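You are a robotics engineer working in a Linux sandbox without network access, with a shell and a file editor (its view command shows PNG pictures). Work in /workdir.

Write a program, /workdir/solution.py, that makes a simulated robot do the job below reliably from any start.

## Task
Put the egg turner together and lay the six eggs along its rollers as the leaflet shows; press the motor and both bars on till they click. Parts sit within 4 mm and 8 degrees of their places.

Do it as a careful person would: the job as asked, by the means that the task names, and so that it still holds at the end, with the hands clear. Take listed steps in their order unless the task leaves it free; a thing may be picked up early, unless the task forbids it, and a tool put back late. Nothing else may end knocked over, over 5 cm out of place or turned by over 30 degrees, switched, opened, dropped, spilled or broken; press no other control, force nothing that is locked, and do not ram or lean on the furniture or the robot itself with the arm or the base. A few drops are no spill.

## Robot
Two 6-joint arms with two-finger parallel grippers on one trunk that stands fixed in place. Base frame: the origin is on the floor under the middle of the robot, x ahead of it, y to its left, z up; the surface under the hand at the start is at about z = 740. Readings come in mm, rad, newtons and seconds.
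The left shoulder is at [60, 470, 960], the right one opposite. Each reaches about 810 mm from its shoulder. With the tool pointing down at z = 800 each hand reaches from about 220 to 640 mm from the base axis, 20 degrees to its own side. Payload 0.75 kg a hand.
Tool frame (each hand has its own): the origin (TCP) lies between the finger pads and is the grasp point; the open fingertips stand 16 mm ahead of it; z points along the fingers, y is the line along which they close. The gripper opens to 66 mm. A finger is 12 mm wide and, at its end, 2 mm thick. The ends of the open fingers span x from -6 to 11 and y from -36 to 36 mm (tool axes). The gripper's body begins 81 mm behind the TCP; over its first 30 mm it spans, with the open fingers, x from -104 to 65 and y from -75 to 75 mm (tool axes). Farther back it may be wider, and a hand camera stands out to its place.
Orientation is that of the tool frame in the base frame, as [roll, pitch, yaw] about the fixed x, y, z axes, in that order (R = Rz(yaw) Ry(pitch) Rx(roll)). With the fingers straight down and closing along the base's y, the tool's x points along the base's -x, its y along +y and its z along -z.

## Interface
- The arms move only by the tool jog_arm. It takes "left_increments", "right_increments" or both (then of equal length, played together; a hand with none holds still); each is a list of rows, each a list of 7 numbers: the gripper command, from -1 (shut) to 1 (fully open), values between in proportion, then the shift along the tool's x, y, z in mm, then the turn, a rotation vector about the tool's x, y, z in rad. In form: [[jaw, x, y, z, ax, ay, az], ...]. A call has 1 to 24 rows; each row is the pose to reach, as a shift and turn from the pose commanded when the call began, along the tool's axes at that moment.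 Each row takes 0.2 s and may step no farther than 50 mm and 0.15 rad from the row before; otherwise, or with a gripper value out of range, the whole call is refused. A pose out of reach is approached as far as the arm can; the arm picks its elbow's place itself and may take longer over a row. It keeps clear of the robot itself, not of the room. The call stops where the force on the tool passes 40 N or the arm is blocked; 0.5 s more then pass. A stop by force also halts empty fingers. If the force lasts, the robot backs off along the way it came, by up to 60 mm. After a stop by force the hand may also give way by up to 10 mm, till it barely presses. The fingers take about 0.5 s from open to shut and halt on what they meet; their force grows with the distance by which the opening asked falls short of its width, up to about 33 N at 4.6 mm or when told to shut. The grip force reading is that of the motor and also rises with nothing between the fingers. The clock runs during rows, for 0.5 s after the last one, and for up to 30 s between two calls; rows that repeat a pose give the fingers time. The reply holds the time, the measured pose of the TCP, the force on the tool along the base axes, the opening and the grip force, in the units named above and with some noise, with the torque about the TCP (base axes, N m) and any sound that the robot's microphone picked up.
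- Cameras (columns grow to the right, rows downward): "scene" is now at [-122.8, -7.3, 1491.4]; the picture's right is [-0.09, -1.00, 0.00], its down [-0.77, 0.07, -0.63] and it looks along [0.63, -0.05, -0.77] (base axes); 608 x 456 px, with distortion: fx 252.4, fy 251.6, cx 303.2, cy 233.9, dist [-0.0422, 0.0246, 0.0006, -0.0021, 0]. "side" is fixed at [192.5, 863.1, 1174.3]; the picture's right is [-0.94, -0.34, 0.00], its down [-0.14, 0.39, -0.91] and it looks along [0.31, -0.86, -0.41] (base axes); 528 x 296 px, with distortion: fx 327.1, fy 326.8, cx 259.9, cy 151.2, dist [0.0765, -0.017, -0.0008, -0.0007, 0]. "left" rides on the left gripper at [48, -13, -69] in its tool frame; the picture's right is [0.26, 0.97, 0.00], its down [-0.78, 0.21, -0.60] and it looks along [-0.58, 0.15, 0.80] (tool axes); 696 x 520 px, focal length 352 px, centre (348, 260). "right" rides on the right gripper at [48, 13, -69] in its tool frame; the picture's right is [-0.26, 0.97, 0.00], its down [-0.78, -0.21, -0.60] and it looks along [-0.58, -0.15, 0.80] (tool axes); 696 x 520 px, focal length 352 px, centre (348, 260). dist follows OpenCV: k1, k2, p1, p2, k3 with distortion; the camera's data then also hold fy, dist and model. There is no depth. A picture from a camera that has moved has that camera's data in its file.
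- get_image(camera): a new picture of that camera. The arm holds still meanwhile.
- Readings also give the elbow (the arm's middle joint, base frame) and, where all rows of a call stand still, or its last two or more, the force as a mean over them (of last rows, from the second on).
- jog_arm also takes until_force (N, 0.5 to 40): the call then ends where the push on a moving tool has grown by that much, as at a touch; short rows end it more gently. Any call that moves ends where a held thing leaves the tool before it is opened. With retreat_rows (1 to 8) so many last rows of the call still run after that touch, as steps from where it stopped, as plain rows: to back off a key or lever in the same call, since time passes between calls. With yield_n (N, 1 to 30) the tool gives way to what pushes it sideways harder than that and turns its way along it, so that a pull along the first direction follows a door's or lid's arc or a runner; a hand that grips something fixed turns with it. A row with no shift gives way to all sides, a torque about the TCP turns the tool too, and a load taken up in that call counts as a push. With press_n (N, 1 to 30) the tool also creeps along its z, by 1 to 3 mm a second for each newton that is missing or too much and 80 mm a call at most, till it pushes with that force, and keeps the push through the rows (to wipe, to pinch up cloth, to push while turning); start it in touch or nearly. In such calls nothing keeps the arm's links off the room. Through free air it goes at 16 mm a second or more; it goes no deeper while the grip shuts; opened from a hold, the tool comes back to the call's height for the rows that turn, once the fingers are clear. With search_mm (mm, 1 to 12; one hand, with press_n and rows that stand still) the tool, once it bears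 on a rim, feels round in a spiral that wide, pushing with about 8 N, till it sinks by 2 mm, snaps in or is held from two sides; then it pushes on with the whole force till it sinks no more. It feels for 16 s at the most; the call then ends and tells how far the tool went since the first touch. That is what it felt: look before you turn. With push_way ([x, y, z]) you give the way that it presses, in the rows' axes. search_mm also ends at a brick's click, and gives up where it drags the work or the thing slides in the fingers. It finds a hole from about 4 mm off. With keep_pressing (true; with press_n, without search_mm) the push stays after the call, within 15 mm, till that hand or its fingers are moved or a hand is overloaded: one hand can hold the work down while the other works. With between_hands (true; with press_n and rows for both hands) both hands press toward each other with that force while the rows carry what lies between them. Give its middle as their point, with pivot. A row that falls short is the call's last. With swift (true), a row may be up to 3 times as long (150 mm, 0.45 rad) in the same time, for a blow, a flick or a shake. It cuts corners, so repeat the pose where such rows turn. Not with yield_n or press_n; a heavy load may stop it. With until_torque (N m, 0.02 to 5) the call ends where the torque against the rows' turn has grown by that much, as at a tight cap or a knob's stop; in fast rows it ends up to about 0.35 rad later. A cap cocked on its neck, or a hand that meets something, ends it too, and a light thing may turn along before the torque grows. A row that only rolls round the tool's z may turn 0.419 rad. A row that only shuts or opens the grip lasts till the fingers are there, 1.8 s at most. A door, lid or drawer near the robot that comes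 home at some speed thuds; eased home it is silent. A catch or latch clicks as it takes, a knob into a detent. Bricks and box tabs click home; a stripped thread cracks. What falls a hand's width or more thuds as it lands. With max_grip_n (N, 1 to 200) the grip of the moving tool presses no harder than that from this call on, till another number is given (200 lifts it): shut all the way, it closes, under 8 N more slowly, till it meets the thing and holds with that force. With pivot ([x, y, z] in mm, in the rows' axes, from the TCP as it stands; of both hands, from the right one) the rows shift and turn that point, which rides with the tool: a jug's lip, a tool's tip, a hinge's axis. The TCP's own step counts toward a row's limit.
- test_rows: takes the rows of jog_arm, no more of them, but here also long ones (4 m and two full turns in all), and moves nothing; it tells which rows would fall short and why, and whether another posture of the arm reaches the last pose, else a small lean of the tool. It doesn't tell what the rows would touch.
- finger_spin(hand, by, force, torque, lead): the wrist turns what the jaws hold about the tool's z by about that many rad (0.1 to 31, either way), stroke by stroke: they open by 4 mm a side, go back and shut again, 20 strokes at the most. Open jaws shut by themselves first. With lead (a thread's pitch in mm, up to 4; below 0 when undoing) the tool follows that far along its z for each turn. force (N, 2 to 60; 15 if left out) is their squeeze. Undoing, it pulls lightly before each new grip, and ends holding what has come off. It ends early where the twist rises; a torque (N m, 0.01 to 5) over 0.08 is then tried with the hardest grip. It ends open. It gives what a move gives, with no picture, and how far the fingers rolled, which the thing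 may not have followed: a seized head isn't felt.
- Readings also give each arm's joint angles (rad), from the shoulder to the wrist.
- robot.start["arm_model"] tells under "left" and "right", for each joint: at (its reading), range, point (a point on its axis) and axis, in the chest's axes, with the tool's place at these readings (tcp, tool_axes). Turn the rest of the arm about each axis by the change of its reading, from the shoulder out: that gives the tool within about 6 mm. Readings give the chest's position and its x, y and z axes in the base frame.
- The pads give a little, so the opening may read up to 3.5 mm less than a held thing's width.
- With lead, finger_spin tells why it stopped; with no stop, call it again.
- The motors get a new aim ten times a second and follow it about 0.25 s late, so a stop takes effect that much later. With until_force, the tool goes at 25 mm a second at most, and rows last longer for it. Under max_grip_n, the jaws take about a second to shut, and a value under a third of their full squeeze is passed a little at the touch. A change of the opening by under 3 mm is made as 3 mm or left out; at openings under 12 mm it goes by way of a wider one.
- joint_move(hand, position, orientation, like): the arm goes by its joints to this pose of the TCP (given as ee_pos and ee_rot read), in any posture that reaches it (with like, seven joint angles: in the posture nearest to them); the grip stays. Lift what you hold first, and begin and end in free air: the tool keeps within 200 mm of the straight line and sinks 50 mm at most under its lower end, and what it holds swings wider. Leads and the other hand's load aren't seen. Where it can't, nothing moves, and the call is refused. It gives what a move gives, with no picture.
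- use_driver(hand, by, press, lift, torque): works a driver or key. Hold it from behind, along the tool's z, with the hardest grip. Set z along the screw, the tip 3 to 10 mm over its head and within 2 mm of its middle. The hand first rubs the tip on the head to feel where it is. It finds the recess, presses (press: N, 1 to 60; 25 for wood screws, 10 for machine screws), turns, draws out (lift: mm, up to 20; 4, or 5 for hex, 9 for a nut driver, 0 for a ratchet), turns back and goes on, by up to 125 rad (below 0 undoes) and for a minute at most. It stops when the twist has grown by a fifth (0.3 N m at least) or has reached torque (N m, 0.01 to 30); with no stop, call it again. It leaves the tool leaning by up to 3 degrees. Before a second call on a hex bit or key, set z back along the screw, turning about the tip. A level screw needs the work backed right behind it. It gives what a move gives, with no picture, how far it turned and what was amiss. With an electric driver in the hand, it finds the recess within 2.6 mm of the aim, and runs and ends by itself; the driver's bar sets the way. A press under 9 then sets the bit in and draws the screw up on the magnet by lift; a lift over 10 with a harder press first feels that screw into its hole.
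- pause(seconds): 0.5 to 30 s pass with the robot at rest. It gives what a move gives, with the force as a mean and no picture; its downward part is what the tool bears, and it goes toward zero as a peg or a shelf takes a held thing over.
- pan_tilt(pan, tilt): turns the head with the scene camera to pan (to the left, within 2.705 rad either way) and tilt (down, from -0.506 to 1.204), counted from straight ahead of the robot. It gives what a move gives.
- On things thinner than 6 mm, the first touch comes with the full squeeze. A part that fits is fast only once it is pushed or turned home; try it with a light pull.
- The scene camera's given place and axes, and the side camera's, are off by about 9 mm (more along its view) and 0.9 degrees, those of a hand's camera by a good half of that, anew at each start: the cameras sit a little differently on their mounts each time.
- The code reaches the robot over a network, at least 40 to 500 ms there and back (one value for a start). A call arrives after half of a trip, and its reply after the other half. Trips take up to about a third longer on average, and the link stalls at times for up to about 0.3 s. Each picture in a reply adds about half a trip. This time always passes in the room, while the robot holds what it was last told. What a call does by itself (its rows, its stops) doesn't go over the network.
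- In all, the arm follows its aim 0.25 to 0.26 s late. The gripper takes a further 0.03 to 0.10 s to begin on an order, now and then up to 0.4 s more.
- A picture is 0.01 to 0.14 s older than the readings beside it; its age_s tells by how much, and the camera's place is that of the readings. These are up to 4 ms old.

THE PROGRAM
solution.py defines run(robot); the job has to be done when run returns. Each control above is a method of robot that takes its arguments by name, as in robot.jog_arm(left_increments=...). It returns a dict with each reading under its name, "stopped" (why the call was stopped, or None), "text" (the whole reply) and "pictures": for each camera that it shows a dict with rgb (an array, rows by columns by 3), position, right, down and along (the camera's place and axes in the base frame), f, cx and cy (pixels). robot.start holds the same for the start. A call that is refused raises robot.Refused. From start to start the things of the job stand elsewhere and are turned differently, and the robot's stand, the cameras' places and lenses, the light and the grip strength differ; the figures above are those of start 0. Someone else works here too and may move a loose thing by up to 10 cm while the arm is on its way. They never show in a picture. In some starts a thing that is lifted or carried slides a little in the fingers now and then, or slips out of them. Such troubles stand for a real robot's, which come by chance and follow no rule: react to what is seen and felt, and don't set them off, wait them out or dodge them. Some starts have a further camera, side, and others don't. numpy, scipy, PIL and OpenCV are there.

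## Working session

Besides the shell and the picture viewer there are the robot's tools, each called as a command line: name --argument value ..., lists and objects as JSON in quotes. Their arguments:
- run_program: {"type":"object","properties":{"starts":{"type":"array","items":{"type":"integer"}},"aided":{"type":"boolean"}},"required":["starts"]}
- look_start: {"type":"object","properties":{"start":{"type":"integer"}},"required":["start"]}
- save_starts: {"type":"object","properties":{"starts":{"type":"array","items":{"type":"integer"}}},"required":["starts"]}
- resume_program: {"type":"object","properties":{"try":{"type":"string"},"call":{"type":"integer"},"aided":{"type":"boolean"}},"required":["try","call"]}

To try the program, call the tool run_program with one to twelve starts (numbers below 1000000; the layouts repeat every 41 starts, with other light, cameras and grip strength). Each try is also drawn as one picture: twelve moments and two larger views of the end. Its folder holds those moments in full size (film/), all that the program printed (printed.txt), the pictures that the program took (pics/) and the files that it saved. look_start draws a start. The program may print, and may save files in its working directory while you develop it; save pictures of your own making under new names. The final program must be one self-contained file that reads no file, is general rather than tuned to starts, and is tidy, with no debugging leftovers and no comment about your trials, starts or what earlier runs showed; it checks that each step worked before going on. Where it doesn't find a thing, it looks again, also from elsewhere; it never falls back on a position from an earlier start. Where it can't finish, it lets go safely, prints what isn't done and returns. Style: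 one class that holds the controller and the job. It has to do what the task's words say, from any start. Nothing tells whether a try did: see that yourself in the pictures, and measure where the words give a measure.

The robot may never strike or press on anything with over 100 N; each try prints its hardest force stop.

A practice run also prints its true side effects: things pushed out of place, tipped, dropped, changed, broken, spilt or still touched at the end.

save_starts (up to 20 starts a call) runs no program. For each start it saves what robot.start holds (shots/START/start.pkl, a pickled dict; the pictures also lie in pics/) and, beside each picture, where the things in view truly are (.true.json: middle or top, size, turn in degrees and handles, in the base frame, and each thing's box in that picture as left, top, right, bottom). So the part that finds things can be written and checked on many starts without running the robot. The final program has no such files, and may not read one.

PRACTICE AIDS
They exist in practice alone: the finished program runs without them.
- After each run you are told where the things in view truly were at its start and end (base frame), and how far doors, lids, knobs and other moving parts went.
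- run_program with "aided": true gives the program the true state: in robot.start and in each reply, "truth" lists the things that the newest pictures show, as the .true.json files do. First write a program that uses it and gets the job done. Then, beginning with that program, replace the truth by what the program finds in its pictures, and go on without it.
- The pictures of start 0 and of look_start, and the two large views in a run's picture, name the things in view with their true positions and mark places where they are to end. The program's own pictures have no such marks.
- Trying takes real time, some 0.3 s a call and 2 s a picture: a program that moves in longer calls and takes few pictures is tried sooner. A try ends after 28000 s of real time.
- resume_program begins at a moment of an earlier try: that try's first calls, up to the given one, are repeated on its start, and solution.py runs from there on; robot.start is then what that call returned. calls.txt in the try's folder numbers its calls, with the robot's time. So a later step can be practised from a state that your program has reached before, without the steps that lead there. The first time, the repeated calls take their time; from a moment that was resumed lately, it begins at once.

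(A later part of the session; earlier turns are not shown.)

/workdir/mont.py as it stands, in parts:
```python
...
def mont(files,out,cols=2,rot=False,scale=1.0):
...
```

```bash
cd /workdir && ls -la && cat kin.py devlib.py solution.py
```

```text
total 123396
drwxr-xr-x  8 agent agent     4096 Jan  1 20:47 .
drwxr-xr-x 22 root  root      4096 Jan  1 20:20 ..
drwxr-xr-x  2 agent agent     4096 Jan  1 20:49 __pycache__
-rw-r--r--  1 agent agent     2100 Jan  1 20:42 ba0.pkl
-rw-r--r--  1 agent agent     3375 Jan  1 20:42 ba0.py
-rw-r--r--  1 agent agent     2100 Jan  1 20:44 ba0b.pkl
-rw-r--r--  1 agent agent     2686 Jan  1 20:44 ba1.py
-rw-r--r--  1 agent agent     3229 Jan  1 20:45 ba2.pkl
-rw-r--r--  1 agent agent      792 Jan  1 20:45 ba2.py
-rw-r--r--  1 agent agent     6700 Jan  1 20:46 ba3.pkl
-rw-r--r--  1 agent agent     1907 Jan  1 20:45 ba3.py
-rw-r--r--  1 agent agent     1958 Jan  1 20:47 ba4.py
-rw-r--r--  1 agent agent     2724 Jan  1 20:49 devlib.py
-rw-r--r--  1 agent agent     3008 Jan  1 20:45 fm.py
-rw-r--r--  1 agent agent     2684 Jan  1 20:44 geo.py
-rw-r--r--  1 agent agent     1929 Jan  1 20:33 kin.py
-rw-r--r--  1 agent agent      655 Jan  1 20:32 mont.py
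-rw-r--r--  1 agent agent      678 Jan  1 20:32 ortho.py
drwxr-xr-x  2 agent agent     4096 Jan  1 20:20 pics
drwxr-xr-x  7 agent agent     4096 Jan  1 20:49 runs
-rw-r--r--  1 agent agent 45704242 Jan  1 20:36 s1.pkl
-rw-r--r--  1 agent agent 80530376 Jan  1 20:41 s2.pkl
drwxr-xr-x 42 agent agent     4096 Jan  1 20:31 shots
-rw-r--r--  1 agent agent      463 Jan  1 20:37 show.py
-rw-r--r--  1 agent agent     1872 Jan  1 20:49 solution.py
drwxr-xr-x  3 agent agent     4096 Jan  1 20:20 start0
-rw-r--r--  1 agent agent      260 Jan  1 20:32 truth.py
drwxr-xr-x  2 agent agent     4096 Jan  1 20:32 v
import numpy as np
from scipy.spatial.transform import Rotation as Rot
SH={'left':np.array([60.,470,960]),'right':np.array([60.,-470,960])}
L1=np.hypot(300,60);A1=np.arctan2(60,300);L2=300.;L3=199.7
def rz(a): c,s=np.cos(a),np.sin(a); return np.array([[c,-s,0],[s,c,0],[0,0,1]])
def ry(a): c,s=np.cos(a),np.sin(a); return np.array([[c,0,s],[0,1,0],[-s,0,c]])
def rx(a): c,s=np.cos(a),np.sin(a); return np.array([[1,0,0],[0,c,-s],[0,s,c]])
def fk(hand,q):
    s=1 if hand=='right' else -1
    R=rz(s*q[0])@ry(q[1]); e=SH[hand]+R@np.array([60,0,300.])
    R=R@ry(q[3]); w=e+R[:,2]*L2
    R=R@rz(s*q[4])@ry(q[5])@rz(s*q[6])
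    return w+R[:,2]*L3,R,e,w
def ik(hand,p,R,reach=604):
    s=1 if hand=='right' else -1
    w=np.asarray(p)-R[:,2]*L3-SH[hand]; d=np.linalg.norm(w)
    if d>reach or d<150: return None
    q0=np.arctan2(w[1],w[0]); phi=np.arctan2(np.hypot(w[0],w[1]),w[2])
    a=np.arccos((L1*L1+d*d-L2*L2)/(2*L1*d)); b=np.arccos((L2*L2+d*d-L1*L1)/(2*L2*d))
    q1=phi-a-A1; q3=phi+b-q1
    M=(rz(q0)@ry(q1+q3)).T@R
    q5=np.arccos(np.clip(M[2,2],-1,1)); q4=np.arctan2(M[1,2],M[0,2]); q6=np.arctan2(M[2,1],-M[2,0])
    return np.array([s*q0,q1,0,q3,s*q4,q5,s*q6])
CAMP={'left':np.array([48,-13,-69.]),'right':np.array([48,13,-69.])}
if __name__=='__main__':
    import pickle
    for i in range(4):
        d=pickle.load(open(f'shots/{i}/start.pkl','rb'))
        for h in ('left','right'):
            m=d['arm_model'][h]; p,R,e,w=fk(h,m['at'])
            print(h,np.round(p-np.array(m['tcp'])-[0,0,960],2),np.round(R.T-np.array(m['tool_axes']),3).ravel(), np.round(ik(h,p,R)-m['at'],4))
            c=d['pictures'][h]; Rt=Rot.from_euler('xyz',d[h+'_ee_rot']).as_matrix()
            print('   ',np.round(Rt.T@(c['position']-d[h+'_ee_pos']),2),np.round(np.array([c['right'],c['down'],c['along']])@Rt,4).ravel(),c['f'],c['cx'],c['cy'],c['rgb'].shape, d['chest position'], d['pictures']['scene']['f'],list(d['pictures']))
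import sys; sys.path.insert(0,'/workdir')
import numpy as np, pickle
from kin import *
def tool(tilt,az,cam_az):
    """fingers lean by tilt (deg) toward azimuth az; camera side (tool x) toward cam_az before leaning"""
    t,a,c=np.radians([tilt,az,cam_az])
    R0=np.array([[np.cos(c),np.sin(c),0],[np.sin(c),-np.cos(c),0],[0,0,-1]]).T
    R0[:,1]=np.cross(R0[:,2],R0[:,0])
    return Rot.from_rotvec(np.array([np.sin(a),-np.cos(a),0])*t).as_matrix()@R0
def radial(hand,p): 
    d=np.asarray(p)[:2]-SH[hand][:2]; return np.degrees(np.arctan2(d[1],d[0]))
def ok(hand,p,R):
    q=ik(hand,p,R,598)
    return q is not None and q[1]<1.2 and abs(q[6])<3.0 and q[5]<2.1 and abs(q[4])<3
def jm(robot,hand,p,R):
    q=ik(hand,p,R)
    try:
        return robot.joint_move(hand=hand, position=list(map(float,p)), orientation=list(map(float,Rot.from_matrix(R).as_euler('xyz'))),like=list(map(float,q)))
    except robot.Refused as e:
        print('refused',hand,p,e)
class Dev:
    def __init__(s,robot):
        s.r=robot;s.cmd={};s.grip={'left':1.,'right':1.};s.log=[];s.shots=[];s.last=robot.start
        for h in('left','right'):
            p=np.array(robot.start[h+'_ee_pos'])+[0,0,15];R=Rot.from_euler('xyz',robot.start[h+'_ee_rot']).as_matrix()
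            s.last=jm(robot,h,p,R);s.cmd[h]=(p,R)
    def goto(s,h,p,R,grip=None,step=40,hold=1,tag='',**kw):
        p=np.array(p,float);p0,R0=s.cmd[h]
        if grip is not None:s.grip[h]=grip
        rv=Rot.from_matrix(R0.T@R).as_rotvec()
        n=int(max(1,np.ceil(np.linalg.norm(p-p0)/step),np.ceil(np.linalg.norm(rv)/.14)))
        P=[(p0+(p-p0)*k/n,R0@Rot.from_rotvec(rv*k/n).as_matrix()) for k in range(1,n+1)];P+=[P[-1]]*hold
        return s.play(h,P,tag,**kw)
    def gotoq(s,h,q,hold=1,tag=''):
        q0=ik(h,*s.cmd[h]);n=int(max(1,np.ceil(np.abs(q-q0)@[12,12,0,10,7,7,7])))
        P=[fk(h,q0+(q-q0)*k/n)[:2] for k in range(1,n+1)];P+=[P[-1]]*hold
        return s.play(h,P,tag)
    def play(s,h,P,tag='',**kw):
        for k in range(0,len(P),24):
            p0,R0=s.cmd[h]
            rows=[[s.grip[h],*(R0.T@(a-p0)),*Rot.from_matrix(R0.T@B).as_rotvec()] for a,B in P[k:k+24]]
            s.last=r=s.r.jog_arm(**{h+'_increments':np.round(rows,5).tolist()},**kw);s.cmd[h]=P[k:k+24][-1]
            s.log.append(dict(hand=h,tag=tag,cmd=s.cmd[h],read={a:b for a,b in r.items() if a!='pictures'}))
            if r['stopped']:print('STOP',tag,r['stopped'])
        return r
    def shot(s,h,tag=''):
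        g=s.r.get_image(camera=h)
        s.shots.append(dict(tag=tag,hand=h,cmd=s.cmd.get(h),read={a:b for a,b in s.last.items() if a!='pictures'},pic=g['pictures'][h],truth=g.get('truth')))
    def save(s): pickle.dump((s.shots,s.log),open('survey.pkl','wb'))
import sys; sys.path.insert(0,'/workdir')
from devlib import *
def run(robot):
    d=Dev(robot);rng=np.random.default_rng(1)
    y0=[t['centre'][1] for t in robot.start['truth'] if t['name']=='wide gear bar'][0]; y0=round(y0/50)*50
    park={'left':[300,380,1020],'right':[300,-380,1020]}
    for h in park:d.gotoq(h,ik(h,park[h],tool(0,0,180)))
    d.shot('scene')
    for h,sg in(('right',-1),('left',1)):
        n=0
        while n<26:
            p=np.array([rng.uniform(280,640),sg*rng.uniform(-80,400),rng.uniform(850,1020)])
            tgt=np.array([475+rng.normal()*30,y0+rng.normal()*30,760]);v=tgt-p
            ca=np.degrees(np.arctan2(-v[1],-v[0]))+rng.normal()*15
            R=tool(rng.uniform(0,40),radial(h,p)+rng.normal()*50,ca)
            if not ok(h,p,R):continue
            q=ik(h,p,R)
            if abs(q[4])>1.3 or q[5]<.35 or (p[0]>560 and p[2]<900):continue
            c=p+R@CAMP[h];u=R.T@(tgt-c);u/=np.linalg.norm(u)
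            if u@np.array([-.38,-sg*-.1,.92])<.93:continue
            if n==0 and p[2]<980:continue
            up=ik(h,*d.cmd[h]);mid=(up+q)/2;pm,Rm=fk(h,mid)[:2]
            if pm[2]<870:continue
            d.gotoq(h,q,hold=2,tag='big');d.shot(h,'cal');n+=1
        p=np.array([450,y0+sg*120,870]);q=ik(h,p,tool(15,radial(h,p),180+sg*-50))
        d.goto(h,d.cmd[h][0]+[0,0,30],d.cmd[h][1]);d.gotoq(h,q,tag='big')
        for k in range(14):
            q=q+[.004,.008,0,.005,.004,.005,.004]*np.array(1 if k<7 else -1);d.gotoq(h,q,hold=1,tag='ramp');d.shot(h,'ramp')
        for k in range(10):
            q=q+[.004,.008,0,.005,.004,.005,.004]*np.array(-1 if k<4 else 1);d.gotoq(h,q,hold=1,tag='ramp')
        for g in(1,.6,.2,-.2,-.6,-1,1):
            d.goto(h,*d.cmd[h],grip=g,hold=0,tag='grip');d.shot(h,'grip')
        d.goto(h,d.cmd[h][0]+[0,0,80],d.cmd[h][1]);d.gotoq(h,ik(h,park[h],tool(0,0,180)))
    d.save()
```

```bash
cd /workdir && cat geo.py fm.py ba1.py ba4.py truth.py ortho.py mont.py show.py; ls runs runs/006_start0 | head -50
```

```text
import numpy as np, cv2
from scipy.spatial import ConvexHull
from kin import Rot
F=352.;C0=np.array([348.,260.])
def hull_planes(pts):
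    e=ConvexHull(pts).equations
    return np.unique(np.round(e,6),axis=0)
def box_pts(x0,x1,y0,y1,z0,z1): return np.array([(x,y,z) for x in(x0,x1) for y in(y0,y1) for z in(z0,z1)],float)
def box_edges(x0,x1,y0,y1,z0,z1,bottom=True):
    c=[(x0,y0),(x1,y0),(x1,y1),(x0,y1)];E=[]
    for i in range(4):
        a,b=c[i],c[(i+1)%4]
        E+=[((*a,z1),(*b,z1)),((*a,z0),(*a,z1))]
        if bottom:E+=[((*a,z0),(*b,z0))]
    return E
def ring(cx,cy,z,r,n=16):
    a=np.linspace(0,2*np.pi,n+1); r=r*(1+0.5*(1/np.cos(np.pi/n)-1)*1.33)
    P=np.c_[cx+r*np.cos(a),cy+r*np.sin(a),np.full(n+1,z)]
    return [(tuple(P[i]),tuple(P[i+1])) for i in range(n)]
def cyl_pts(cx,cy,z0,z1,r,n=10):
    a=np.linspace(0,2*np.pi,n,endpoint=False)
    return np.array([(cx+r*np.cos(t),cy+r*np.sin(t),z) for t in a for z in(z0,z1)])
def stack(planes):
    m=max(len(p) for p in planes); A=np.zeros((len(planes),m,4)); A[:,:,3]=-1
    for i,p in enumerate(planes): A[i,:len(p)]=p
    return A
def hidden(A,c,P,eps=0.25):
    d=c-P; L=np.linalg.norm(d,axis=1); d=d/L[:,None]
    out=np.zeros(len(P),bool)
    for pl in A:
        num=P@pl[:,:3].T+pl[:,3]+eps; den=d@pl[:,:3].T
        with np.errstate(all='ignore'): t=-num/den
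        t0=np.where(den<0,t,np.where((den==0)&(num>0),1e9,0)).max(1); t1=np.where(den>0,t,1e9).min(1)
        out|=(np.maximum(t0,0)<np.minimum(t1,L))
    return out
def proj(c,R,P,K=(352.,352.,348.,260.,0.)):
    X=(P-c)@R; u=X[...,:2]/X[...,2:]
    u=u*(1+K[4]*(u*u).sum(-1,keepdims=True))
    return u*[K[0],K[1]]+[K[2],K[3]],X[...,2]
def grad(rgb,s=0.8):
    im=cv2.GaussianBlur(np.sqrt(rgb.astype(np.float32)+10)*16,(0,0),s)
    return cv2.Sobel(im,cv2.CV_32F,1,0,scale=1/8),cv2.Sobel(im,cv2.CV_32F,0,1,scale=1/8)
def profile(G,uv,n,t,rad,half=2):
    s=np.arange(-rad,rad+1,dtype=np.float32); acc=0
    for k in range(-half,half+1):
        Q=(uv[:,None]+n[:,None]*s[None,:,None]+t[:,None]*k).astype(np.float32)
        gx=cv2.remap(G[0],Q[...,0],Q[...,1],cv2.INTER_LINEAR);gy=cv2.remap(G[1],Q[...,0],Q[...,1],cv2.INTER_LINEAR)
        acc=acc+gx*n[:,None,0:1]+gy*n[:,None,1:2]
    return np.linalg.norm(acc,axis=-1)/(2*half+1)
def peaks(pr,rad,sig):
    s=np.arange(-rad,rad+1)
    pk=np.zeros_like(pr,bool); pk[:,1:-1]=(pr[:,1:-1]>=pr[:,:-2])&(pr[:,1:-1]>pr[:,2:])
    sc=np.where(pk,np.minimum(pr,12)*np.exp(-0.5*(s/sig)**2),0); j=sc.argmax(1); i=np.arange(len(pr)); j=np.clip(j,1,2*rad-1)
    a,b,c=pr[i,j-1],pr[i,j],pr[i,j+1]
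    off=j-rad+np.clip(0.5*(a-c)/np.minimum(a-2*b+c,-1e-6),-0.5,0.5)
    return off,np.where(sc[i,j]>0,b,0)
from geo import *
G0=dict(x0=356,x1=583,y0=-285,y1=-19,zp=745,n0=363.5,n1=369.5,i0=516,i1=521.5,o0=536.5,o1=542,zw=772,zs=760,zc=768,hw=3.8,hm=5,yr=-216,d=27.1,ym=-245,
 wy0=-261,wy1=-33,pNx=366.6,pN0=-246,pN1=-32.5,pa=7.5,zN=775,pFx=531,pF0=-272,pF1=-24.5,pb=8,pby=7,zF=775,pr=3.8,zg=784,ch=1.,tx=566,ty=-72,tR=9,tr=4.5,tz=764,kx0=544,kx1=583,ky0=-274,ky1=-221,kt=3,kz=749)
def frame(g,solids=False):
    g=type('G',(),g); E=[];S=[]
    E+=box_edges(g.x0,g.x1,g.y0,g.y1,740,g.zp,False); S+=[box_pts(g.x0,g.x1,g.y0,g.y1,740,g.zp)]
    def wall(xa,xb,ya,yb,slots):
        S.append(box_pts(xa,xb,ya,yb,g.zp,g.zs))
        prof=[(ya,g.zp),(ya,g.zw)];last=[(ya,g.zs),(ya,g.zw)]
        for y in slots:
            l=[(y-g.hw,g.zw),(y-g.hw,g.zs)];r=[(y+g.hw,g.zs),(y+g.hw,g.zw)]
            prof+=l+r; S.append(np.array([(x,*p) for p in last+l for x in(xa,xb)])); last=r
        prof+=[(yb,g.zw),(yb,g.zp)]; S.append(np.array([(x,*p) for p in last+[(yb,g.zw),(yb,g.zs)] for x in(xa,xb)]))
        for a,b in zip(prof,prof[1:]):
            for x in(xa,xb):E.append(((x,*a),(x,*b)))
        for p in prof[1:-1]:
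            E.append(((xa,*p),(xb,*p)))
    ys=[g.yr+k*g.d for k in range(7)]
    wall(g.n0,g.n1,g.pN0+g.pa,g.pN1-g.pa,ys[::2]);wall(g.i0,g.i1,g.wy0,g.wy1,ys);wall(g.o0,g.o1,g.wy0,g.wy1,[g.ym]+ys)
    for x,y,a,b,z in[(g.pNx,g.pN0,g.pa,g.pa,g.zN),(g.pNx,g.pN1,g.pa,g.pa,g.zN),(g.pFx,g.pF0,g.pb,g.pby,g.zF),(g.pFx,g.pF1,g.pb,g.pby,g.zF)]:
        E+=box_edges(x-a,x+a,y-b,y+b,g.zp,z,False);S+=[box_pts(x-a,x+a,y-b,y+b,g.zp,z),cyl_pts(x,y,z,z+g.pl-g.ch,g.pr)]
        E+=ring(x,y,z+g.pl,g.pr-g.ch,10)+ring(x,y,z+g.pl-g.ch,g.pr,10)
    E+=ring(g.tx,g.ty,g.tz,g.tR)+ring(g.tx,g.ty,g.tz,g.tr,12);S+=[cyl_pts(g.tx,g.ty,g.zp,g.tz,g.tR)]
    E+=box_edges(g.kx0,g.kx1,g.ky0,g.ky1,g.zp,g.kz,False)+box_edges(g.kx0+g.kt,g.kx1-g.kt,g.ky0+g.kt,g.ky1-g.kt,g.zp,g.kz,False)
    if solids: return stack([hull_planes(s) for s in S])
    return np.array(E,float)
def samples(E,step=3.):
    L=np.linalg.norm(E[:,1]-E[:,0],axis=1);I=[];T=[]
    for i,l in enumerate(L):
        n=max(1,int(l/step)); I+=[i]*n;T+=list((np.arange(n)+.5)/n)
    return np.array(I),np.array(T)
def pts(E,I,T): return E[I,0]+(E[I,1]-E[I,0])*T[:,None]
FM=np.zeros((520,696),np.uint8)
for p in ([(0,350),(70,345),(240,205),(262,238),(215,520),(0,520)],[(480,146),(696,150),(696,520),(650,520),(480,192)]): cv2.fillPoly(FM,[np.array(p)],1)
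FM=cv2.dilate(FM,np.ones((9,9),np.uint8))
def visible(A,c,R,P,K):
    uv,z=proj(c,R,P,K); ok=(z>10)&(uv[:,0]>3)&(uv[:,0]<692)&(uv[:,1]>3)&(uv[:,1]<516)
    j=np.where(ok)[0]; j=j[FM[uv[j,1].astype(int),uv[j,0].astype(int)]==0]
    return j[~hidden(A,c,P[j])]
def overlay(rgb,g,c,R,K,s=2):
    E=frame(g);I,T=samples(E,0.7);P=pts(E,I,T);j=visible(frame(g,True),c,R,P,K);uv,_=proj(c,R,P[j],K)
    im=cv2.resize((255*(rgb/255.)**.8).astype(np.uint8),None,fx=s,fy=s,interpolation=cv2.INTER_CUBIC)
    u=np.round((uv+.5)*s-.5).astype(int); im[u[:,1],u[:,0]]=(0,0,255); im[u[:,1],u[:,0]+1]=(0,0,255); return im
import pickle
from fm import *; from mont import mont
def measure(Gd,A,E,I,T,c,R,K,rad,sig):
    P=pts(E,I,T);j=visible(A,c,R,P,K)
    d=E[I[j],1]-E[I[j],0];d/=np.linalg.norm(d,axis=1)[:,None]
    uv,_=proj(c,R,P[j],K);t=proj(c,R,P[j]+d*.5,K)[0]-uv;l=np.linalg.norm(t,axis=1);t/=l[:,None]+1e-9;n=t[:,::-1]*[1,-1]
    off,st=peaks(profile(Gd,uv,n,t,rad),rad,sig)
    k=(st>1.5)&(l>0.15)
    return j[k],n[k],uv[k]+n[k]*off[k,None],np.minimum(st[k],8)/8
def move(c,R,d): return c+d[:3],Rot.from_rotvec(d[3:]).as_matrix()@R
def ba(S,C,g,K,rad,sig,free,freeK=False,its=2,scale=1.,extra=None):
    E=frame(g);I,T=samples(E,2.5);A=frame(g,True)
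    M={i:measure(S[i].setdefault('G',None) or S[i].__setitem__('G',grad(S[i]['pic']['rgb'])) or S[i]['G'],A,E,I,T,*C[i],K,rad,sig) for i in C}
    nk=5 if freeK else 0
    for it in range(its):
        P=pts(frame(g),I,T);dP=[pts(frame({**g,k:g[k]+.01}),I,T) for k in free];ng=len(free)+nk
        n=ng+6*len(C);H=np.zeros((n,n));b=np.zeros(n);st={}
        for a,i in enumerate(C):
            j,nn,q,w0=M[i];c,R=C[i]
            f=lambda c,R,P,K:((proj(c,R,P[j],K)[0]-q)*nn).sum(1)
            r=f(c,R,P,K);J=[(f(c,R,p,K)-r)/.01 for p in dP]
            for k in range(nk):J.append((f(c,R,P,np.array(K)+np.eye(5)[k]*1e-4)-r)/1e-4)
            for k in range(6):J.append((f(*move(c,R,np.eye(6)[k]*1e-5),P,K)-r)/1e-5)
            J=np.array(J).T;w=w0/(1+(r/scale)**2);ix=np.r_[np.arange(ng),ng+6*a+np.arange(6)]
            H[np.ix_(ix,ix)]+=J.T@(J*w[:,None]);b[ix]+=J.T@(w*r);st[i]=(len(r),round(float(np.mean(np.abs(r)<1)),2))
        H+=np.diag(np.r_[np.full(len(free),.3),np.full(nk,1e-3),np.tile([.01,.01,.01,30,30,30],len(C))])
        d=-np.linalg.solve(H,b)
        g={**g,**{k:g[k]+d[a] for a,k in enumerate(free)}}
        if freeK:K=np.array(K)+d[len(free):ng]
        C={i:move(*C[i],d[ng+6*a:][:6]) for a,i in enumerate(C)}
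    return C,g,K,st
if __name__=='__main__':
    S=pickle.load(open('s1.pkl','rb'));C=pickle.load(open('ba0.pkl','rb'));K=(352.,352.,348.,260.,0.)
    import sys
    src=open('ba0.py').read().split("o=least_squares(res,")[0].replace("(pFL-pFR)-np.hypot(gx1-gx2,gy1-gy2)]","(pFL-pFR)-np.hypot(gx1-gx2,gy1-gy2),10*(pFL-pNL),10*(pFL-pFR-246),10*(zP-746)]")
    D={};exec(src,D)
    o=D['least_squares'](D['res'],np.r_[D['g0'],np.zeros(72)],loss='soft_l1',x_scale='jac')
    print(dict(zip(D['names'],np.round(o.x[:23],1).tolist())),np.std(o.fun))
    C={i:D['cam'](i,o.x[23+6*k:][:6]) for k,i in enumerate(D['O'])}
    P=D['pts'](o.x[:23])
    for i in C:
        print(i,' '.join(f'{n}{np.round(proj(*C[i],np.array(P[n],float))[0]-uv,1)}' for n,uv in D['O'][i].items()))
    pickle.dump(C,open('ba0b.pkl','wb'))
import ba1, fm
from ba1 import *
from kin import *
from scipy.optimize import least_squares
S=pickle.load(open('s1.pkl','rb'));C,g,K=pickle.load(open('ba3.pkl','rb'))
f0=fm.frame
def frame(g,solids=False):
    o=f0(g,solids)
    R=rz(g['ga']/100);t=np.array([g['gx'],g['gy'],0])
    if solids:
        return stack(list(o)+[hull_planes(box_pts(-g['gw'],g['gw'],-g['gl'],g['gl'],g['z0'],g['gz'])@R.T+t)])
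    E=box_edges(-g['gw'],g['gw'],-g['gl'],g['gl'],g['z0'],g['gz'],False)+ring(0,g['gh'],g['gz'],g['gr'],10)+ring(0,-g['gh'],g['gz'],g['gr'],10)
    return np.concatenate([o,np.array(E)@R.T+t])
ba1.frame=fm.frame=frame
g.update(gx=310,gy=-176,ga=7.,gw=15,gl=132,z0=740,gz=755,gh=123,gr=4.3)
C={i:C[i] for i in C if i<=24 and i not in(16,17,19)}
B=['gx','gy','ga']
for rad,sig,sc in [(20,12,8)]*3+[(10,6,3)]*2: _,g,K,st=ba(S,C,g,K,rad,sig,B,scale=sc)
free=[k for k in g if k not in('pF0','pF1','pFx','zp','z0')]
for rad,sig,sc in [(5,3,1.5)]*3+[(3,2,1)]*3: C,g,K,st=ba(S,C,g,K,rad,sig,free,scale=sc)
print({k:round(float(v),1) for k,v in g.items()})
mont([overlay(S[i]['pic']['rgb'],g,*C[i],K,1.0) for i in (1,23)],'v/a.png',2)
CR={'right':np.array([[-0.2552,0.9669,0],[-0.7758,-0.2046,-0.5969],[-0.5771,-0.1528,0.8022]]).T}
def model(x,i):
    q=np.array(S[i]['read']['right_joint angles']);q[[0,1,3,4,5,6]]+=x[:6]
    p,R,_,_=fk('right',q);c=p+R@(np.array([48.3,13.2,-69.9])+x[6:9]);R=R@Rot.from_rotvec(x[9:12]).as_matrix()@CR['right']
    o=np.array([470,-150,746]);Y=rz(x[16])
    return Y@(c+x[12:15]-o)*(1+x[15])+o,Y@R
def err(x,i):
    c,R=model(x,i);return np.r_[C[i][0]-c,np.degrees(Rot.from_matrix(C[i][1]@R.T).as_rotvec())]
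x=least_squares(lambda x:np.r_[np.concatenate([err(x,i)*[2,2,2,5,5,5] for i in C]),x[6:9]/4,x[9:12]/.01,x[12:15]/[20,20,1],x[16]/.02],np.zeros(17),loss='soft_l1').x
print(np.round(np.degrees(x[:6]),2),np.round(x[6:9],1),np.round(np.degrees(x[9:12]),2),np.round(x[12:],3))
for i in sorted(C):print(i,np.round(err(x,i),1))
import json,glob
def truth(i):
    seen={}
    for f in sorted(glob.glob(f'/workdir/shots/{i}/pics/*.true.json')):
        for t in json.load(open(f))['things']:
            seen[(t['name'],tuple(t['centre']))]=t
    return [t for k,t in sorted(seen.items())]
import numpy as np, cv2, pickle
def project(p,P):
    P=np.asarray(P,float)-p['position']
    x=P@p['right'];y=P@p['down'];z=P@p['along']
    x=x/z;y=y/z
    if 'dist' in p:
        k1,k2,p1,p2,k3=p['dist']; r2=x*x+y*y; f=1+k1*r2+k2*r2*r2+k3*r2**3
        x,y=x*f+2*p1*x*y+p2*(r2+2*x*x), y*f+p1*(r2+2*y*y)+2*p2*x*y
    return np.stack([p['cx']+p['f']*x,p['cy']+p.get('fy',p['f'])*y],-1)
def ortho(p,z=745,x0=200,x1=850,y0=-750,y1=750,s=0.6):
    xs=np.arange(x1,x0,-1/s);ys=np.arange(y1,y0,-1/s)
    X,Y=np.meshgrid(xs,ys,indexing='ij')
    uv=project(p,np.stack([X,Y,np.full_like(X,z)],-1)).astype(np.float32)
    return cv2.remap(p['rgb'],uv[...,0],uv[...,1],cv2.INTER_CUBIC)
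import sys
from PIL import Image
def mont(files,out,cols=2,rot=False,scale=1.0):
    ims=[Image.open(f).convert('RGB') if isinstance(f,str) else Image.fromarray(f) for f in files]
    if rot: ims=[i.rotate(180) for i in ims]
    if scale!=1: ims=[i.resize((int(i.width*scale),int(i.height*scale)),Image.LANCZOS) for i in ims]
    w=max(i.width for i in ims);h=max(i.height for i in ims)
    rows=(len(ims)+cols-1)//cols
    W=Image.new('RGB',(w*cols,h*rows))
    for k,i in enumerate(ims): W.paste(i,((k%cols)*w,(k//cols)*h))
    W.save(out)
if __name__=='__main__':
    mont(sys.argv[5:],sys.argv[1],int(sys.argv[2]),sys.argv[3]=='1',float(sys.argv[4]))
import pickle,numpy as np,cv2,sys
from mont import mont
def show(S,idx,out='v/a.png',cols=2,scale=1.3,gamma=0.8):
    ims=[]
    for i in idx:
        im=(255*(S[i]['pic']['rgb']/255.)**gamma).astype(np.uint8); cv2.putText(im,str(i),(5,25),0,0.8,(255,255,255),2); ims.append(im)
    mont(ims,out,cols,scale=scale)
if __name__=='__main__':
    show(pickle.load(open(sys.argv[1],'rb')),[int(a) for a in sys.argv[4:]],cols=int(sys.argv[2]),scale=float(sys.argv[3]))
runs:
003_start0
004_start1
005_start2
006_start0
006_start4

runs/006_start0:
calls.txt
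film
film.png
pics
printed.txt
solution.py
survey.pkl
```

View /workdir/start0/pics/000_scene.png

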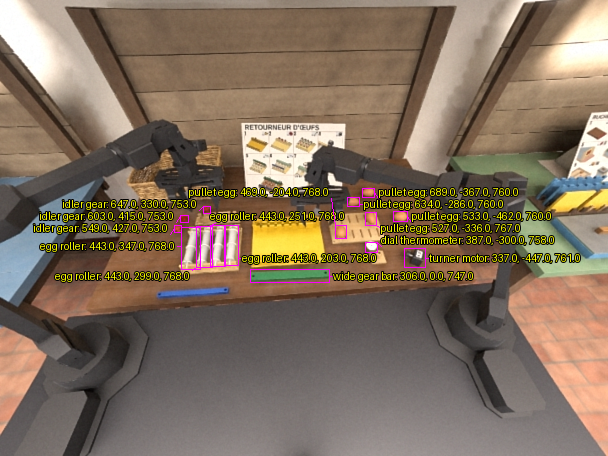

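```bash
cd /workdir && python show.py s2.pkl 2 1.3 71 72 73 45 && cat runs/006_start0/printed.txt | head; python - <<'E'
import pickle
s,l=pickle.load(open('runs/006_start0/survey.pkl','rb'))
print(len(s),len(l)); print(l[3]['read']['text']); print(s[1]['truth'][:3])
E
```

```text
95 165
t: 19.8
left_ee_pos: [299.3, 379.4, 1011.8]
left_ee_rot: [3.133, -0.021, 3.14]
left_ft_force: [2.2, -1.3, 0.4]
left_ft_torque: [-0.03, 0.07, 0.01]
left_grip_width: 66.1
left_grasp_force: 0.1
left_joint angles: [0.363, -0.311, 0.0, 2.056, -0.002, 1.421, 0.361]
left_elbow: [27.1, 482.0, 1264.0]
right_ee_pos: [405.1, -160.3, 1035.3]
right_ee_rot: [2.985, 0.157, 2.857]
right_ft_force: [-4.7, -4.2, -2.2]
right_ft_torque: [-0.06, 0.1, 0.0]
right_grip_width: 66.1
right_grasp_force: 0.2
right_joint angles: [0.754, 0.211, 0.0, 1.395, -0.056, 1.321, 1.033]
right_elbow: [148.0, -387.0, 1241.1]
right joints allow a turn about the tool's z of: [1.92, -4.014]
chest position: [0.1, -0.2, 959.8]
chest axes: [[1.0, 0.0, 0.0], [0.0, 1.0, 0.0], [0.0, 0.0, 1.0]]
head pan, tilt: [-0.087, 0.883]
[{'name': 'egg roller', 'centre': [443.0, 347.0, 768.0], 'size': [36.0, 180.0, 36.0], 'yaw': -90.0, 'tilt': 8, 'foot_top_z': [748.0, 788.0]}, {'name': 'egg roller', 'centre': [443.0, 299.0, 768.0], 'size': [36.0, 180.0, 36.0], 'yaw': -90.0, 'tilt': 8, 'foot_top_z': [748.0, 788.0]}, {'name': 'egg roller', 'centre': [443.0, 251.0, 768.0], 'size': [36.0, 180.0, 36.0], 'yaw': -90.0, 'tilt': 8, 'foot_top_z': [748.0, 788.0]}]
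```

View /workdir/v/a.png

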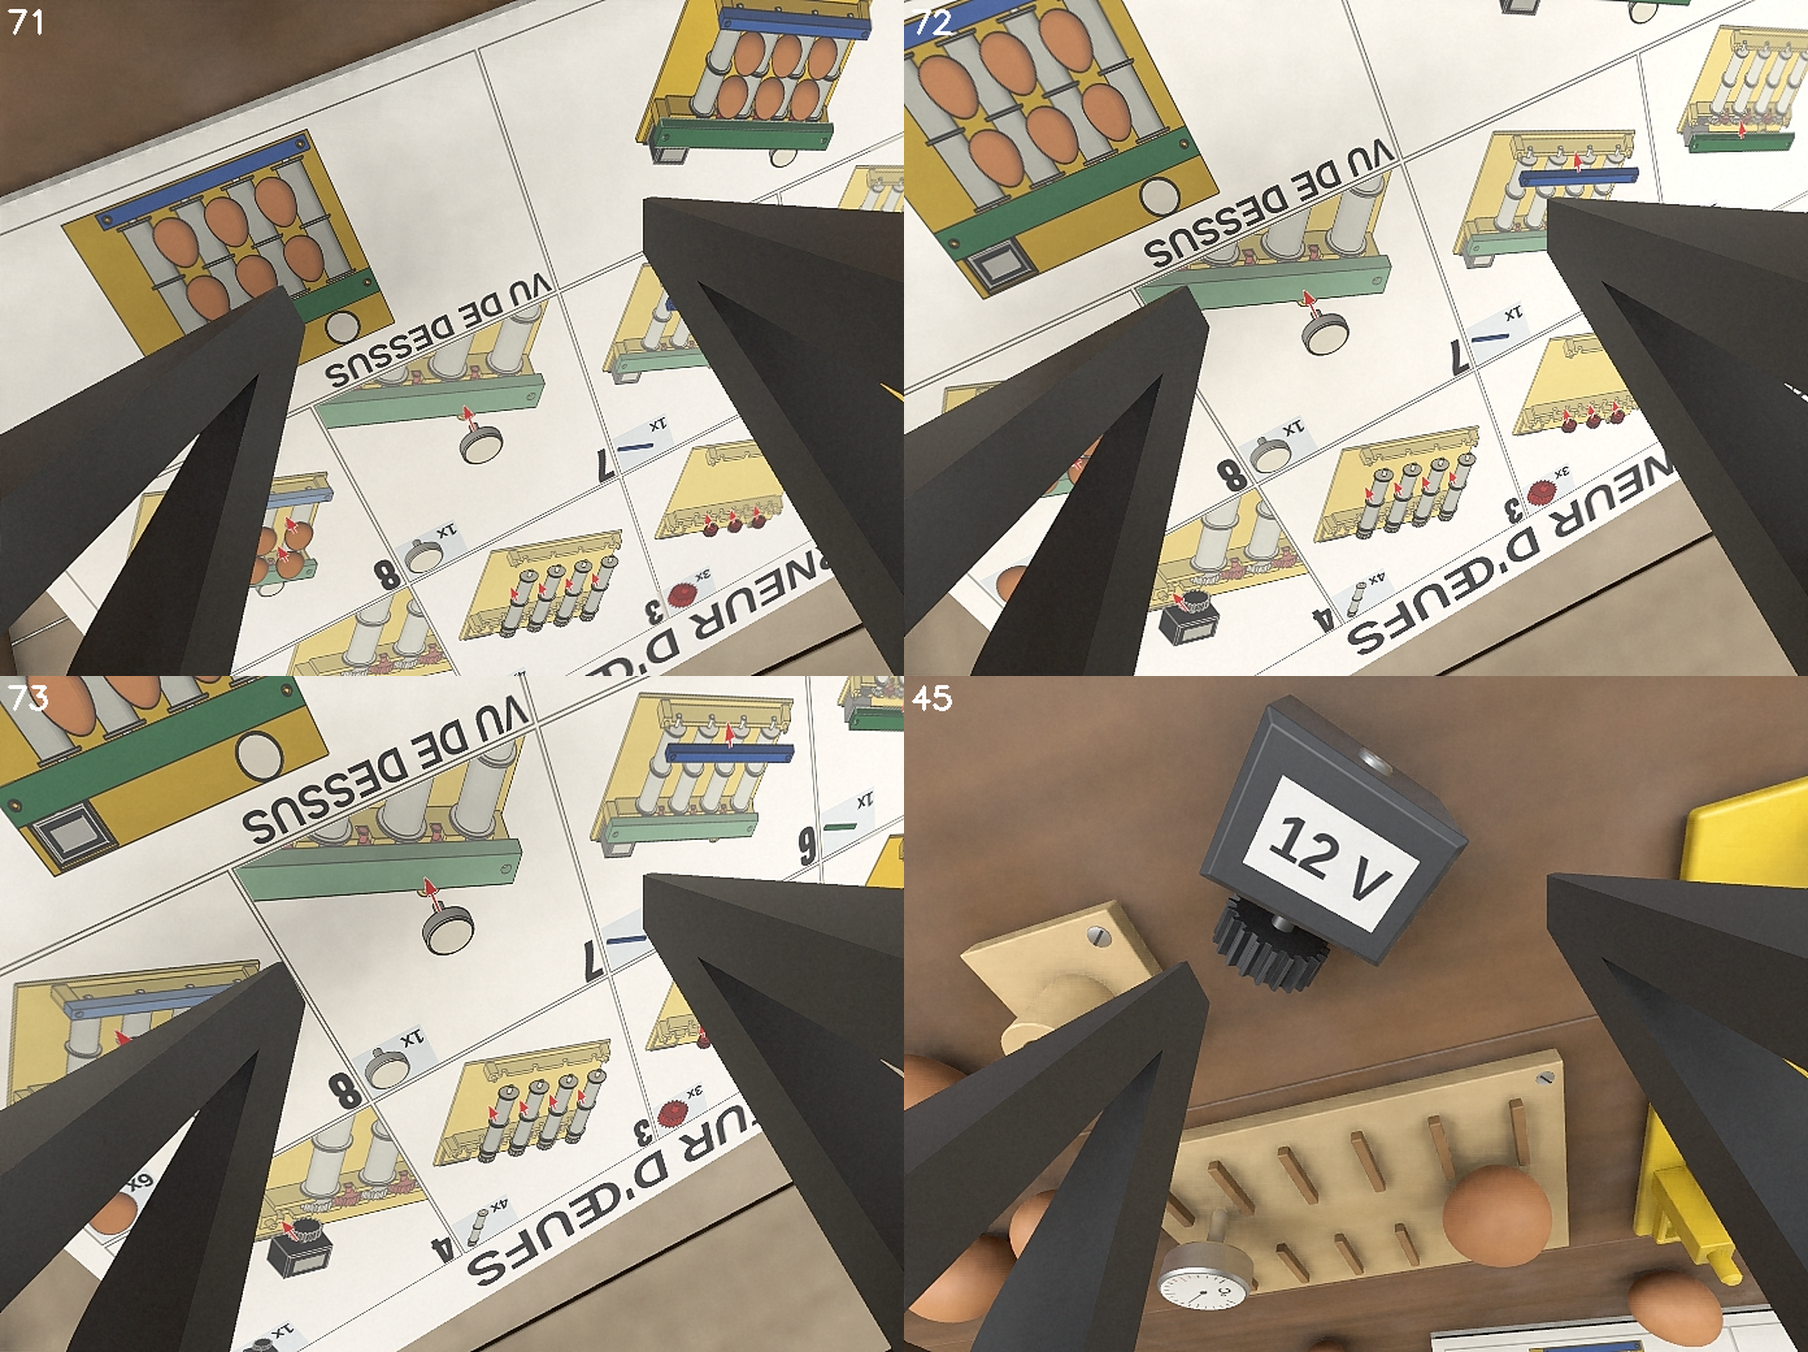

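```bash
cd /workdir && python - <<'E'
import pickle,numpy as np,cv2
from mont import mont
ims=[]
for i in range(0,40):
    d=pickle.load(open(f'shots/{i}/start.pkl','rb'))
    im=d['pictures']['right']['rgb'][::-1,::-1].copy(); im=cv2.resize(im,None,fx=.4,fy=.4,interpolation=cv2.INTER_AREA); cv2.putText(im,str(i),(5,20),0,.7,(255,255,255),2); ims.append(im)
mont(ims,'v/a.png',7)
E
```

```text
(no output)
```

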